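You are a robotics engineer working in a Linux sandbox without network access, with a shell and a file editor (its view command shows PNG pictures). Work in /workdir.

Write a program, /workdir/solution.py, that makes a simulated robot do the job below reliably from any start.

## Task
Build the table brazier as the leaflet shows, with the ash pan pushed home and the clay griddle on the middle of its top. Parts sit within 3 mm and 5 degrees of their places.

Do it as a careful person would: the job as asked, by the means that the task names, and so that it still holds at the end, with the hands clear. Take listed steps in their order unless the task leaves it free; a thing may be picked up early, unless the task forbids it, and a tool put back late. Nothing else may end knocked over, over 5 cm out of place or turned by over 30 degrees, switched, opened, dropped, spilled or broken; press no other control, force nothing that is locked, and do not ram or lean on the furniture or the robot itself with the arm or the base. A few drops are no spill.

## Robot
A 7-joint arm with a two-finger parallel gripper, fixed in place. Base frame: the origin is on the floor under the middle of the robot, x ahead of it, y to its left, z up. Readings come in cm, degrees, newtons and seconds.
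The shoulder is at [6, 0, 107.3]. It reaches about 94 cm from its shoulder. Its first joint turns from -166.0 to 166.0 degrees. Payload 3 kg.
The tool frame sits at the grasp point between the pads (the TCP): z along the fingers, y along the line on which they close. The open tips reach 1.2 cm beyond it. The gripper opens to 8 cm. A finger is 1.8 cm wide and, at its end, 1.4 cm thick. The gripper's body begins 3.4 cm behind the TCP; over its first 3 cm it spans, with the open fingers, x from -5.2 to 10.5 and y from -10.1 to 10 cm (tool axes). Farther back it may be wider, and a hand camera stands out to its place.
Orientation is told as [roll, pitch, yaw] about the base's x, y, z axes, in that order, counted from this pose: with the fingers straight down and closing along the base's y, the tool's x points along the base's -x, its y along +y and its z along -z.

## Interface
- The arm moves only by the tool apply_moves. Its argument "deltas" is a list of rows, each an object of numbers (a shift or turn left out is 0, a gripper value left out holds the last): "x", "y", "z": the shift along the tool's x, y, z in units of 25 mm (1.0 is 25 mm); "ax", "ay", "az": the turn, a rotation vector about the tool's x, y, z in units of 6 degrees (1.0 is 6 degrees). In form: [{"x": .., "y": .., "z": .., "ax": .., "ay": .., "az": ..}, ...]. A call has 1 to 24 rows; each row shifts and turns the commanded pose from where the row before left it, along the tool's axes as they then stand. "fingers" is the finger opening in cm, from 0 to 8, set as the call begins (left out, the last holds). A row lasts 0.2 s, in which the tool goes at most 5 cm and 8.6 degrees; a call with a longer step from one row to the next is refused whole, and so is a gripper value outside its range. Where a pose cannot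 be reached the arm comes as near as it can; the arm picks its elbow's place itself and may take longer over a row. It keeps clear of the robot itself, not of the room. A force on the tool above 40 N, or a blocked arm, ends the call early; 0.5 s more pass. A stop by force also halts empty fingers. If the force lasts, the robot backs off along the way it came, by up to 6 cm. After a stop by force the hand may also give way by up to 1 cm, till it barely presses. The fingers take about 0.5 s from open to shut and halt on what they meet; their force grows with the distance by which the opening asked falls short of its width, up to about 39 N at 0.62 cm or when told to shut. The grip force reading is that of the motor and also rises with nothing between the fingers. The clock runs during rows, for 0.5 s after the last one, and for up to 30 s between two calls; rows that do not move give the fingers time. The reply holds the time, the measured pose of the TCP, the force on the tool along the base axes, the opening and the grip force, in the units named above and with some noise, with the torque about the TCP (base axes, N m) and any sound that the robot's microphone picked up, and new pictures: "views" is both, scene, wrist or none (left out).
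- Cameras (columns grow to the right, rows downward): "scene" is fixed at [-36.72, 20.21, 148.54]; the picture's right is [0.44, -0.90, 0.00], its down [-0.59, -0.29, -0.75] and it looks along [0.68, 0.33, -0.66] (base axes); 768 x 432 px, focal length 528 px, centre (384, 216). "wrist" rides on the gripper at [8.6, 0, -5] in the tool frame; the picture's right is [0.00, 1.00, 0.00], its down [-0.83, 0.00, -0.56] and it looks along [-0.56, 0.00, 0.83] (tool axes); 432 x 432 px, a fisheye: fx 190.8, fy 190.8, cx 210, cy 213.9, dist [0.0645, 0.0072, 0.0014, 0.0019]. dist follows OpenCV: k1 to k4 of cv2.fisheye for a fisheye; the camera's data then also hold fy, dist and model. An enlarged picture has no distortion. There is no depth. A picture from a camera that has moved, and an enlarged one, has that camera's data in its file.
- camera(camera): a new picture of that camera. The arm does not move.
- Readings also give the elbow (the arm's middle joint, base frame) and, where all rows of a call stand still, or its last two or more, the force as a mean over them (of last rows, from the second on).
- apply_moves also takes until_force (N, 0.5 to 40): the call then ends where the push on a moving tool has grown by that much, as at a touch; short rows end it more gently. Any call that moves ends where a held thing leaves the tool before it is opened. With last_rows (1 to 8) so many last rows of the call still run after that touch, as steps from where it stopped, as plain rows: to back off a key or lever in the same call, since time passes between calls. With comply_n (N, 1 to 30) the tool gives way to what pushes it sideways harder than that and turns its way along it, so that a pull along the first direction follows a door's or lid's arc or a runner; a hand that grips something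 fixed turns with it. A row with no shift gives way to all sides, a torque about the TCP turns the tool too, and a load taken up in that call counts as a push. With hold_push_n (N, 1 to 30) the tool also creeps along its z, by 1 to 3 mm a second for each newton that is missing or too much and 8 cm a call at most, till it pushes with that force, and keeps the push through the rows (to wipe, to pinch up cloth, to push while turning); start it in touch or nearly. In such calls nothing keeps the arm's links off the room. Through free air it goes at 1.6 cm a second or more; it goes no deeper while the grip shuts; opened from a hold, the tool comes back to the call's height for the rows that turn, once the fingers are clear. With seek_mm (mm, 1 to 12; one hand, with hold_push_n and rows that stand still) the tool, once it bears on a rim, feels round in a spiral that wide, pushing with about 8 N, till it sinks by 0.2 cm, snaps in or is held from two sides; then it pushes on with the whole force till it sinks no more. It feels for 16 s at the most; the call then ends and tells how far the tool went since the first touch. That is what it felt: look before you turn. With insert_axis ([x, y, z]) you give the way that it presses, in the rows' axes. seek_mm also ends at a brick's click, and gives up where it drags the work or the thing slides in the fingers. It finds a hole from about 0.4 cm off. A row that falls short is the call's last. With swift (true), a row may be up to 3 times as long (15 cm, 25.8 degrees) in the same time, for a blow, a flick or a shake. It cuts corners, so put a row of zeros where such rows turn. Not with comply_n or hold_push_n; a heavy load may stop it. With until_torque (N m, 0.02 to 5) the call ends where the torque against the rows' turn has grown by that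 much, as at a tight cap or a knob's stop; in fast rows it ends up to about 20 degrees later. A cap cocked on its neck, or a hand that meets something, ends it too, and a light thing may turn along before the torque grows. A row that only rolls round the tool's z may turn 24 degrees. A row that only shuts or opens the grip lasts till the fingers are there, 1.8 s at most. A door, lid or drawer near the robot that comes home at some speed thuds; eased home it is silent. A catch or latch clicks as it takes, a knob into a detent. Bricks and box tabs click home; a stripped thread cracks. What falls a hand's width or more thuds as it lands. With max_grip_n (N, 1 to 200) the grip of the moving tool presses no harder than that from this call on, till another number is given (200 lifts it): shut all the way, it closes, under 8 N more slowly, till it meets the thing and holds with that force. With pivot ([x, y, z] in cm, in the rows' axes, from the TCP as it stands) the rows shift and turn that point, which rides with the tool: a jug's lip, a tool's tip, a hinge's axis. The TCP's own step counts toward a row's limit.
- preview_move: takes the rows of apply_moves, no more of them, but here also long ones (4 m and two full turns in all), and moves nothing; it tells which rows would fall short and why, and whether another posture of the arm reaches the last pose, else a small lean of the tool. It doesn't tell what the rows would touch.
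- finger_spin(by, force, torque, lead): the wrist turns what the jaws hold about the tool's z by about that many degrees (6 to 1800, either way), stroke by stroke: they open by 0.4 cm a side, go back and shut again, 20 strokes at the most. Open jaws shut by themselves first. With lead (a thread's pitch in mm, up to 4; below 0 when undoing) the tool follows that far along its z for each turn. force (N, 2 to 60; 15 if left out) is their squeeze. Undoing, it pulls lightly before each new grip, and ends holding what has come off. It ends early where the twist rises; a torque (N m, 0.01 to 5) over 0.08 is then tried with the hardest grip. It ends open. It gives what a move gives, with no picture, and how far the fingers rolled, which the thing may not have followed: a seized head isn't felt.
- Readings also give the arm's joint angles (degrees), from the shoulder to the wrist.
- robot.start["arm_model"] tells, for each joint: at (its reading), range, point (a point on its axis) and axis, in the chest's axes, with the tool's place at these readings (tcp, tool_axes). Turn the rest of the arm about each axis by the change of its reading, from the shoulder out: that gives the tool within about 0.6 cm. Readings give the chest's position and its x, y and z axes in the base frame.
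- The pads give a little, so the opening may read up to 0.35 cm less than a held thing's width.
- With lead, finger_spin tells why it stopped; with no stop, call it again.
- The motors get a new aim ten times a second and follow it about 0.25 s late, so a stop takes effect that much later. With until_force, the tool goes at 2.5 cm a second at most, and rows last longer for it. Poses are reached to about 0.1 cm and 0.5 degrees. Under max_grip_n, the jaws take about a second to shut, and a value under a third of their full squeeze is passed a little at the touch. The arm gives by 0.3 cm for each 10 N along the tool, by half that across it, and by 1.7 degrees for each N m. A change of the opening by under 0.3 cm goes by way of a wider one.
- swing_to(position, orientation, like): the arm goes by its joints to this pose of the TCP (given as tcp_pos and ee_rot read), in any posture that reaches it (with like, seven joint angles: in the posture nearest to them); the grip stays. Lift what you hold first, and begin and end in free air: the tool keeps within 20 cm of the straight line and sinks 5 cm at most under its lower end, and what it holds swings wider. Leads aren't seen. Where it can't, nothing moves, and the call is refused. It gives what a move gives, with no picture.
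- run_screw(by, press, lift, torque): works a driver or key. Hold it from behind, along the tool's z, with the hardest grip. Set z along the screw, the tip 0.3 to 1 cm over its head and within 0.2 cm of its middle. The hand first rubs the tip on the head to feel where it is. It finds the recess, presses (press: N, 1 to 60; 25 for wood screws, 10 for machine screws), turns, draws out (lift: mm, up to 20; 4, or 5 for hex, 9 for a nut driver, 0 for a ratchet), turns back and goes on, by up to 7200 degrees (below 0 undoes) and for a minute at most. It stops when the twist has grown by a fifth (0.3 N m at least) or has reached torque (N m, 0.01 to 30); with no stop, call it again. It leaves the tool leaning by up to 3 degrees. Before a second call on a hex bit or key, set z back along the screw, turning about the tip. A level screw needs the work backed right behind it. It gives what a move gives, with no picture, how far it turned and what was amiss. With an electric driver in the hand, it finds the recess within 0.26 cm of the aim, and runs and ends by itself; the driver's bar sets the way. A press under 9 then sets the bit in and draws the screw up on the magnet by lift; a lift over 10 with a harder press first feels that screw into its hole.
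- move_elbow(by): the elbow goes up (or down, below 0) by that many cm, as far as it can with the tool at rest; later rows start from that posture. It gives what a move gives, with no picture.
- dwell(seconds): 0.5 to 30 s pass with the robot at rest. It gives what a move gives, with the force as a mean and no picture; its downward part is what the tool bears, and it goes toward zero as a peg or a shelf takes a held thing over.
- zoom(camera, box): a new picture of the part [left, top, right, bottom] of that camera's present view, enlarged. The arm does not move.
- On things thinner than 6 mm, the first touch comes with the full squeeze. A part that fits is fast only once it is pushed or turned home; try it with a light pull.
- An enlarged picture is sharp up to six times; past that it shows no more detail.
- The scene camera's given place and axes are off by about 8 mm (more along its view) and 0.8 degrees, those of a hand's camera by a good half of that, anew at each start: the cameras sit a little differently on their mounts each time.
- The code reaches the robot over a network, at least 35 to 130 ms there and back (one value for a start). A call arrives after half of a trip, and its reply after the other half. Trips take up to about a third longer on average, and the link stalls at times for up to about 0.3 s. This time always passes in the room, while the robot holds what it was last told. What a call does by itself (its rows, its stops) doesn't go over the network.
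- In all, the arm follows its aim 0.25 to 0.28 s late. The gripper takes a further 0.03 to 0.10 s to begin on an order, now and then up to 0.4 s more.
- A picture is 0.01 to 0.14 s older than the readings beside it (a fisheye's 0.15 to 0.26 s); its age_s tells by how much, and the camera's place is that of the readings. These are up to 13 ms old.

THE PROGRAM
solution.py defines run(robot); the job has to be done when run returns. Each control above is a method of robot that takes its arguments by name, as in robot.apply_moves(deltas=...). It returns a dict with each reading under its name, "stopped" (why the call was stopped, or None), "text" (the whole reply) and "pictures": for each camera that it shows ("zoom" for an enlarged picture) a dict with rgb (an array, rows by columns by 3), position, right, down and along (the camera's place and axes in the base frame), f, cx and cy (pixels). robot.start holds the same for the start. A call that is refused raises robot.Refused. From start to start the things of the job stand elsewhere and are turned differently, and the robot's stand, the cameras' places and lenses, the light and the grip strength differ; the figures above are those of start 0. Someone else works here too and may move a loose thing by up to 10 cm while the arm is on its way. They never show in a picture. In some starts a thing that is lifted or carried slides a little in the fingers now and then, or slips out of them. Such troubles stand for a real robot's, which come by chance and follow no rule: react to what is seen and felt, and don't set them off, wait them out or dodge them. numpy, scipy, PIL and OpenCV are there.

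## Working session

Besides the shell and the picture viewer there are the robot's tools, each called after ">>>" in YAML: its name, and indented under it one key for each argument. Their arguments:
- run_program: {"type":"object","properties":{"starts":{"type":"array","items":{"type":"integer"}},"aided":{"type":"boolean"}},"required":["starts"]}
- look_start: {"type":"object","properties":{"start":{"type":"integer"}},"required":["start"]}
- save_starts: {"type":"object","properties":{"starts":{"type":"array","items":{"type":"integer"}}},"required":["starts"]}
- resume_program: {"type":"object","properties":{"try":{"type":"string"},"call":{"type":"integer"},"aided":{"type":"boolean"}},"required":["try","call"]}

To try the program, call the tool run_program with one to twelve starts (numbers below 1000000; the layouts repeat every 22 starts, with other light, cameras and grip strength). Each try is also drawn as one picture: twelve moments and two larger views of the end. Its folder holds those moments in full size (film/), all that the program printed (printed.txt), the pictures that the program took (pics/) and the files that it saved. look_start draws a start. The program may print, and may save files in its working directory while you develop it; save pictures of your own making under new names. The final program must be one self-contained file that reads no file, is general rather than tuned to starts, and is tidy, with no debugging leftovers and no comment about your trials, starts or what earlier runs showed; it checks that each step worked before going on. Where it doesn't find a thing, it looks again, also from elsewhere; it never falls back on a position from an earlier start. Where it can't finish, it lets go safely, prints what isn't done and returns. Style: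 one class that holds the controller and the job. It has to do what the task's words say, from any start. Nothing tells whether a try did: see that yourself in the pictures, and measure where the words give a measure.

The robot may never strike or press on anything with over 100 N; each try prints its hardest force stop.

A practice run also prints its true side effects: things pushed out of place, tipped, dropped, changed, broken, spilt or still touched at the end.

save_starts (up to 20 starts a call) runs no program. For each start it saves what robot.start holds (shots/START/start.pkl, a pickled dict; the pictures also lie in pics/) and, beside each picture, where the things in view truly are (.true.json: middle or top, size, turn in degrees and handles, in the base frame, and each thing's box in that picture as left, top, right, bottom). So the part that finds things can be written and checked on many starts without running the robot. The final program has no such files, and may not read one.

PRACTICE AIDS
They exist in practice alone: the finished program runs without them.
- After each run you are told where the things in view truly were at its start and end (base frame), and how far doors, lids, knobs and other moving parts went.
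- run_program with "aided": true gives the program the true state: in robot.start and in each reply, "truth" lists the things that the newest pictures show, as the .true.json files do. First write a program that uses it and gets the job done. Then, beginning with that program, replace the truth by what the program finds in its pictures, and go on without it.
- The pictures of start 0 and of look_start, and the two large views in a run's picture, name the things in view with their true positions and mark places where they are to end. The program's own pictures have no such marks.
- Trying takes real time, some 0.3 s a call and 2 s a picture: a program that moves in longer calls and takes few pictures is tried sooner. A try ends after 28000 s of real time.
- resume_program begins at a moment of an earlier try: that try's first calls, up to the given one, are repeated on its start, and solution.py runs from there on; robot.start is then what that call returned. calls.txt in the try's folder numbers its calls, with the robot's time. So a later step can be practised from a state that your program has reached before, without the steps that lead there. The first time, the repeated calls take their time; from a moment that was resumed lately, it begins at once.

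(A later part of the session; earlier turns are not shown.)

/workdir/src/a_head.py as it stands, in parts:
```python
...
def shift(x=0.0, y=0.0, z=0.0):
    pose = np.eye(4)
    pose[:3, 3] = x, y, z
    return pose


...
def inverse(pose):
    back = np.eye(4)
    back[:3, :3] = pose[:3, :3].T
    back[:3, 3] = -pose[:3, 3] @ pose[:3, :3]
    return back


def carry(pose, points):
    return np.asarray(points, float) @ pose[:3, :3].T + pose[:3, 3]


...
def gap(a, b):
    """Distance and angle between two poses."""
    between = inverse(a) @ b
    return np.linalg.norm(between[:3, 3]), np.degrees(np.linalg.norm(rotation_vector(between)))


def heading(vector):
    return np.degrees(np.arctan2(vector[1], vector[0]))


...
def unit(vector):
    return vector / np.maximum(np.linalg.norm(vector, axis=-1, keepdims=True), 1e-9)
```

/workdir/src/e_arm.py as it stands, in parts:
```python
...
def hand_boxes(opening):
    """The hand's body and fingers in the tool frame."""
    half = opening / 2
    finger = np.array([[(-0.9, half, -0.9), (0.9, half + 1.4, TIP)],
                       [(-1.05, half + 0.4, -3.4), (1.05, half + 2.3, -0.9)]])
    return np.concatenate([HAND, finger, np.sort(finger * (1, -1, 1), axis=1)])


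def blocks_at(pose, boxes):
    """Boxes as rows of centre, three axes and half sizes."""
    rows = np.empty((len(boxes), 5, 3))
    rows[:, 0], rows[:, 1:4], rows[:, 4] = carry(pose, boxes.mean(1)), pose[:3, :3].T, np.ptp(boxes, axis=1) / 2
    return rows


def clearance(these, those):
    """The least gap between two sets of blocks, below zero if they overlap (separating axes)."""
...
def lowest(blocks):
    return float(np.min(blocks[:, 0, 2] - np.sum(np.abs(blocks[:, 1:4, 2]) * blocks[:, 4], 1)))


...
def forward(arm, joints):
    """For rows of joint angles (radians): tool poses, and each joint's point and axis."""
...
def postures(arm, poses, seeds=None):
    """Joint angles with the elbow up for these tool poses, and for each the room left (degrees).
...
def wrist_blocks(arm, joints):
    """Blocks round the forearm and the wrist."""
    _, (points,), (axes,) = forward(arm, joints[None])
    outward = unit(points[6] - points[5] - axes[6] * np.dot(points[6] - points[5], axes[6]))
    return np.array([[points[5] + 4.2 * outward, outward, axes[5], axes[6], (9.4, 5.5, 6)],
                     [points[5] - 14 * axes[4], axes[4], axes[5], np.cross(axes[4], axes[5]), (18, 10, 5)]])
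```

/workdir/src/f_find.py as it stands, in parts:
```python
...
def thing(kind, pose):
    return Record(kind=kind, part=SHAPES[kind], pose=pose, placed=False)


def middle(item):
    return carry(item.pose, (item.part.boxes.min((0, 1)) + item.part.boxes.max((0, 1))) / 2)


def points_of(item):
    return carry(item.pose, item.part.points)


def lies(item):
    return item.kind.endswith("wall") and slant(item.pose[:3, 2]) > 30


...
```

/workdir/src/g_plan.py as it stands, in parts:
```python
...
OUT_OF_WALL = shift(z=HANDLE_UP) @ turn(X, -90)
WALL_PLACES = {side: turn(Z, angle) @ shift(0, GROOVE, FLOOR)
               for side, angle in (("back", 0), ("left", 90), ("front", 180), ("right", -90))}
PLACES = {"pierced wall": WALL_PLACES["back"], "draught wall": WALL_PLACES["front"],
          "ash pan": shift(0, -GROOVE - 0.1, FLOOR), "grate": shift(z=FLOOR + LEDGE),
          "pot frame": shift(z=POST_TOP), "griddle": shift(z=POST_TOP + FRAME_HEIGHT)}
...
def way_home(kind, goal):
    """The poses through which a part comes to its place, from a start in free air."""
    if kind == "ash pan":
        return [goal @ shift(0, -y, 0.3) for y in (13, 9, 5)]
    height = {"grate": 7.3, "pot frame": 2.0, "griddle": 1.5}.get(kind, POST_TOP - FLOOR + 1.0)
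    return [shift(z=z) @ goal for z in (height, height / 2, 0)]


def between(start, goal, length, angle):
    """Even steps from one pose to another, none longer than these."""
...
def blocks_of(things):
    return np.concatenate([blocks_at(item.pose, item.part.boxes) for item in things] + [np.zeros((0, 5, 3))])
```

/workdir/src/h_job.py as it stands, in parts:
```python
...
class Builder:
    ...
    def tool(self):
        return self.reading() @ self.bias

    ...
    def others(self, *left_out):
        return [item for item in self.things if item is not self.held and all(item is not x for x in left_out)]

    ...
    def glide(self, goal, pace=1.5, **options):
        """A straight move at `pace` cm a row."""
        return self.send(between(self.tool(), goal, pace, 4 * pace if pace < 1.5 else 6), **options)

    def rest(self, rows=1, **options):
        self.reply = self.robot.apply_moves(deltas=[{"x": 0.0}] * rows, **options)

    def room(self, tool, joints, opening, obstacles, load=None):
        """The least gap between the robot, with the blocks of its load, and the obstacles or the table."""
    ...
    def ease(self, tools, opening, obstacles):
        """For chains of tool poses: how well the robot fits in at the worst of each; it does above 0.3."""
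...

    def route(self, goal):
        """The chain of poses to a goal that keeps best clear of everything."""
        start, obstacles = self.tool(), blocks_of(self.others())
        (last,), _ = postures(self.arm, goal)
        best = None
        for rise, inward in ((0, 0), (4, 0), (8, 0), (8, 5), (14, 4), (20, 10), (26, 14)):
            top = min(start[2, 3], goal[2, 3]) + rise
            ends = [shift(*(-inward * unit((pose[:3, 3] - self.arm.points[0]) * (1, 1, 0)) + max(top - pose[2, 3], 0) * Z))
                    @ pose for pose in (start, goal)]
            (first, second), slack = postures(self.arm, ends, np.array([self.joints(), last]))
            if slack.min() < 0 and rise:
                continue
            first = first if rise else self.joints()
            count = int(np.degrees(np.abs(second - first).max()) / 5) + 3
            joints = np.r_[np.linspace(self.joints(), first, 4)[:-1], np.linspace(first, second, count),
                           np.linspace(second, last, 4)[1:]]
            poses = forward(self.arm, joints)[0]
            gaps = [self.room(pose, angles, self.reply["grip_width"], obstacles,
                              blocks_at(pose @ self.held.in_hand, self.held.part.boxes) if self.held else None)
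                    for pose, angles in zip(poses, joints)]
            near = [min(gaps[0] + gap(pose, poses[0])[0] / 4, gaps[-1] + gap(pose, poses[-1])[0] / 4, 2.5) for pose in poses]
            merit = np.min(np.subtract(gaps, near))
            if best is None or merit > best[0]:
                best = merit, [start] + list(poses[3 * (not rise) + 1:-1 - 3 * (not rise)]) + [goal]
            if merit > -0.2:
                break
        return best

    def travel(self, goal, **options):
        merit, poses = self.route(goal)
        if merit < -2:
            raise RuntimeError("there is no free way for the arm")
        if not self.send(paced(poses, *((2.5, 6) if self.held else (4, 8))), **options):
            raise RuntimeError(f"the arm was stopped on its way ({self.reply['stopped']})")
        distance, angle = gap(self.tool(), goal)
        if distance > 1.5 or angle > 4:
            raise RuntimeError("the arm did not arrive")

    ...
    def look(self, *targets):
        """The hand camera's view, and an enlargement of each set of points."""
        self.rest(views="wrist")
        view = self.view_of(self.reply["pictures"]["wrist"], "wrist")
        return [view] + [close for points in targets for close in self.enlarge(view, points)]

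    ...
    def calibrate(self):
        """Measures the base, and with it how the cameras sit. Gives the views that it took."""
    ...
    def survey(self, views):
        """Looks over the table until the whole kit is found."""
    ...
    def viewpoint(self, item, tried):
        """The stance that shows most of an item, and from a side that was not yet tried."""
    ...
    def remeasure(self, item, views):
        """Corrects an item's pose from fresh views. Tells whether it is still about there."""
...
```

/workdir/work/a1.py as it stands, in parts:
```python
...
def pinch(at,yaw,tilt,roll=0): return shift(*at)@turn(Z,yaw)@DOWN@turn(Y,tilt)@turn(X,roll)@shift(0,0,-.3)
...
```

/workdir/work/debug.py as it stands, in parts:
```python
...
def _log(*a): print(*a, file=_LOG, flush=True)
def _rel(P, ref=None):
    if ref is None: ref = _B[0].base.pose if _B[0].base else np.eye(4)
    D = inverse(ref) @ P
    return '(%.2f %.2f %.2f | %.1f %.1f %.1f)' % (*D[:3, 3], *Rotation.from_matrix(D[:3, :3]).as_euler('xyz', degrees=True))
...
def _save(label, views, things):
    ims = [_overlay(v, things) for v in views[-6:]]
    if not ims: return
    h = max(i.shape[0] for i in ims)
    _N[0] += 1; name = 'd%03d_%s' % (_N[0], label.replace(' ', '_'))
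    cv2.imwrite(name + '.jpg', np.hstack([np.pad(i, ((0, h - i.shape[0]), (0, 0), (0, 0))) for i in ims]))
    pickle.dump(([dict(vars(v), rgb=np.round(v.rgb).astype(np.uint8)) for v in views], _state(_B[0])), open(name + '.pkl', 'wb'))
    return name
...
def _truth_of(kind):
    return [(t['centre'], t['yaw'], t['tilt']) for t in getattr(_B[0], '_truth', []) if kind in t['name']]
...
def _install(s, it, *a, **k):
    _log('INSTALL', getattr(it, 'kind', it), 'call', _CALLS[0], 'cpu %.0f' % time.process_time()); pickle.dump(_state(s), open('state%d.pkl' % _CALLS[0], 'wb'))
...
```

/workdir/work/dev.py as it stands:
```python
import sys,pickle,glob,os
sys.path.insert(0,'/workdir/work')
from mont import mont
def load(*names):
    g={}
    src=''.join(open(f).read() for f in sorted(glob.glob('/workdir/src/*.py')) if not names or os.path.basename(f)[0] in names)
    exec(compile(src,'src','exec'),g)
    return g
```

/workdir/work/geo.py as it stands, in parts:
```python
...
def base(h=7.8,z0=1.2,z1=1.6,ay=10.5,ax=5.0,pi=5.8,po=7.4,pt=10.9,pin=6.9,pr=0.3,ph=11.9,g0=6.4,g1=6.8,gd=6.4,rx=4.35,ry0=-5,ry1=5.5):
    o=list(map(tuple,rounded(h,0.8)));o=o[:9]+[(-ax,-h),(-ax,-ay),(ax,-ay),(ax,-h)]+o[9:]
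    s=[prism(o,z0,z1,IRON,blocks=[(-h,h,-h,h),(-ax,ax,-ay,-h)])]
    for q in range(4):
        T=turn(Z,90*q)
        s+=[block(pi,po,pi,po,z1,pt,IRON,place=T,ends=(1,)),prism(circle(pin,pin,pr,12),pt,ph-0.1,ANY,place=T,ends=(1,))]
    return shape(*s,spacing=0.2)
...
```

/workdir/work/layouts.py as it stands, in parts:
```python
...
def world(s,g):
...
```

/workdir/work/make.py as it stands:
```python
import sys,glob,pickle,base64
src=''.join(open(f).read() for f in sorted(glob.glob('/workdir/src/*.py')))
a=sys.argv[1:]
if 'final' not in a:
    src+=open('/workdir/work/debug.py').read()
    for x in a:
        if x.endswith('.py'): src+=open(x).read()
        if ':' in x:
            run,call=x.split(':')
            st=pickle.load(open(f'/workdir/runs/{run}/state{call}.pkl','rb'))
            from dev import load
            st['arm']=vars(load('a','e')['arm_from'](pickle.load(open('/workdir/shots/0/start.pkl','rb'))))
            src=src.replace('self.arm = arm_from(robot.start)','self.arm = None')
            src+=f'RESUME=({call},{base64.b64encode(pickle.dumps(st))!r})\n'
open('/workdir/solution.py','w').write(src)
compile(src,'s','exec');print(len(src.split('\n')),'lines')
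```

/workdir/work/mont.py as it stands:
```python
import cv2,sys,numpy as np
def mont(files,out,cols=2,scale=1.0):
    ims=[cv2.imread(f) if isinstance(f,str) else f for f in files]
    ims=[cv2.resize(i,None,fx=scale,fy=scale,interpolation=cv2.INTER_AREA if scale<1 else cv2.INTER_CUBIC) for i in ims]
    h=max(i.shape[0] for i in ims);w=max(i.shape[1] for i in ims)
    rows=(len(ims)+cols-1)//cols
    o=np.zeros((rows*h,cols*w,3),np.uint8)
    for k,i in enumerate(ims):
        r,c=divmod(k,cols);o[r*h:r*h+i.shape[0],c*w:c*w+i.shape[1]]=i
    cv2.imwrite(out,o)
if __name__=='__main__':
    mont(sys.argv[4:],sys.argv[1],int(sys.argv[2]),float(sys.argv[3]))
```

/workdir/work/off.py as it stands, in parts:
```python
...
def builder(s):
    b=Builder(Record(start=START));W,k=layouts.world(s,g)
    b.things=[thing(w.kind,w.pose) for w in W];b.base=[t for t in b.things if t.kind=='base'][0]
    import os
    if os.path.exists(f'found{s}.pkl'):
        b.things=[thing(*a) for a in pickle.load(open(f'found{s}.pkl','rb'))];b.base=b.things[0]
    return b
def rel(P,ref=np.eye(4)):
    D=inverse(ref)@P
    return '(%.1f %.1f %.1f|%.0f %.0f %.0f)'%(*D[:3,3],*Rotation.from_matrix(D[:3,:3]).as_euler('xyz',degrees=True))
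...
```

```bash
cd /workdir/work && python3 - <<'E'
import layouts,numpy as np
from dev import *
g=load();globals().update(g)
from off import rel
for s in range(22):
    W,k=layouts.world(s,g)
    B=k['base'].pose
    print(s,'base',rel(B),' '.join('%s%s(%.0f %.0f|%.0f)'%(w.kind[:4],'*' if lies(w) else '',*carry(inverse(B),middle(w))[:2],heading((inverse(B)@w.pose)[:3,0])) for w in W if w.kind in('rack','ash pan','grate') or lies(w)))
E
```

```text
0 base (23.5 55.5 74.0|0 0 0) hand*(13 12|-96) ash (37 -9|-4) grat(34 16|166) rack(20 -5|-9)
1 base (33.5 45.5 74.0|0 0 0) hand*(14 11|-115) ash (36 -9|-6) grat(34 14|82) rack(18 -7|-3)
2 base (28.5 50.5 74.0|0 0 0) hand*(16 9|-52) ash (35 -10|173) grat(34 13|102) rack(19 -7|-4)
3 base (23.5 50.5 74.0|0 0 0) hand*(16 7|-15) ash (36 -8|-17) grat(33 14|-16) rack(19 -6|-4)
4 base (23.5 45.5 74.0|0 0 0) hand*(8 13|-168) hand*(19 -17|38) ash (35 -4|0) grat(32 12|0) rack(20 -6|0)
5 base (52.4 26.2 74.0|0 0 -45) hand*(20 9|-54) ash (36 -5|9) grat(37 13|-172) rack(20 -8|1)
6 base (33.5 45.5 74.0|0 0 0) hand*(32 4|-162) hand*(18 7|128) ash (37 -11|-28) grat(36 17|69) rack(19 -5|-7)
7 base (28.5 45.5 74.0|0 0 0) hand*(17 12|-50) ash (35 -6|-1) grat(34 13|82) rack(20 -9|-2)
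8 base (28.5 45.5 74.0|0 0 0) hand*(14 11|88) hand*(20 6|-111) ash (36 1|12) grat(35 19|92) rack(18 -6|2)
9 base (23.5 50.5 74.0|0 0 0) hand*(17 9|157) ash (35 -5|10) grat(36 13|9) rack(18 -8|1)
10 base (48.8 22.7 74.0|0 0 -45) hand*(27 11|-167) ash (35 -5|0) grat(36 26|-7) rack(19 -8|11)
11 base (33.5 45.5 74.0|0 0 0) hand*(20 11|153) ash (35 -9|169) grat(36 13|15) rack(19 -9|-3)
12 base (23.5 45.5 74.0|0 0 0) hand*(18 9|-169) ash (35 -7|-25) grat(34 15|84) rack(18 -8|4)
13 base (28.5 50.5 74.0|0 0 0) ash (36 -3|-8) grat(20 10|82) rack(20 -8|-3)
14 base (33.5 45.5 74.0|0 0 0) hand*(7 13|-179) ash (39 -8|177) grat(27 12|2) rack(24 -6|-6)
15 base (52.4 26.2 74.0|0 0 -45) hand*(27 7|-0) ash (37 -9|4) grat(35 21|-69) rack(18 -7|-7)
16 base (52.4 26.2 74.0|0 0 -45) hand*(17 8|-54) ash (35 -7|6) grat(34 16|-23) rack(19 -7|10)
17 base (28.5 50.5 74.0|0 0 0) hand*(14 8|-98) ash (37 -5|7) grat(33 18|96) rack(20 -6|-8)
18 base (33.5 55.5 74.0|0 0 0) hand*(1 14|-167) ash (37 -8|-27) grat(24 12|-88) rack(19 -4|0)
19 base (48.8 22.7 74.0|0 0 -45) hand*(16 10|-15) ash (37 -8|2) grat(34 14|138) rack(20 -6|-6)
20 base (38.2 47.4 74.0|0 0 -45) hand*(22 6|11) hand*(-4 15|3) ash (41 7|-18) grat(34 26|92) rack(21 -5|5)
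21 base (28.5 55.5 74.0|0 0 0) hand*(12 10|-77) ash (36 -8|-147) grat(28 11|85) rack(18 -6|-2)
```

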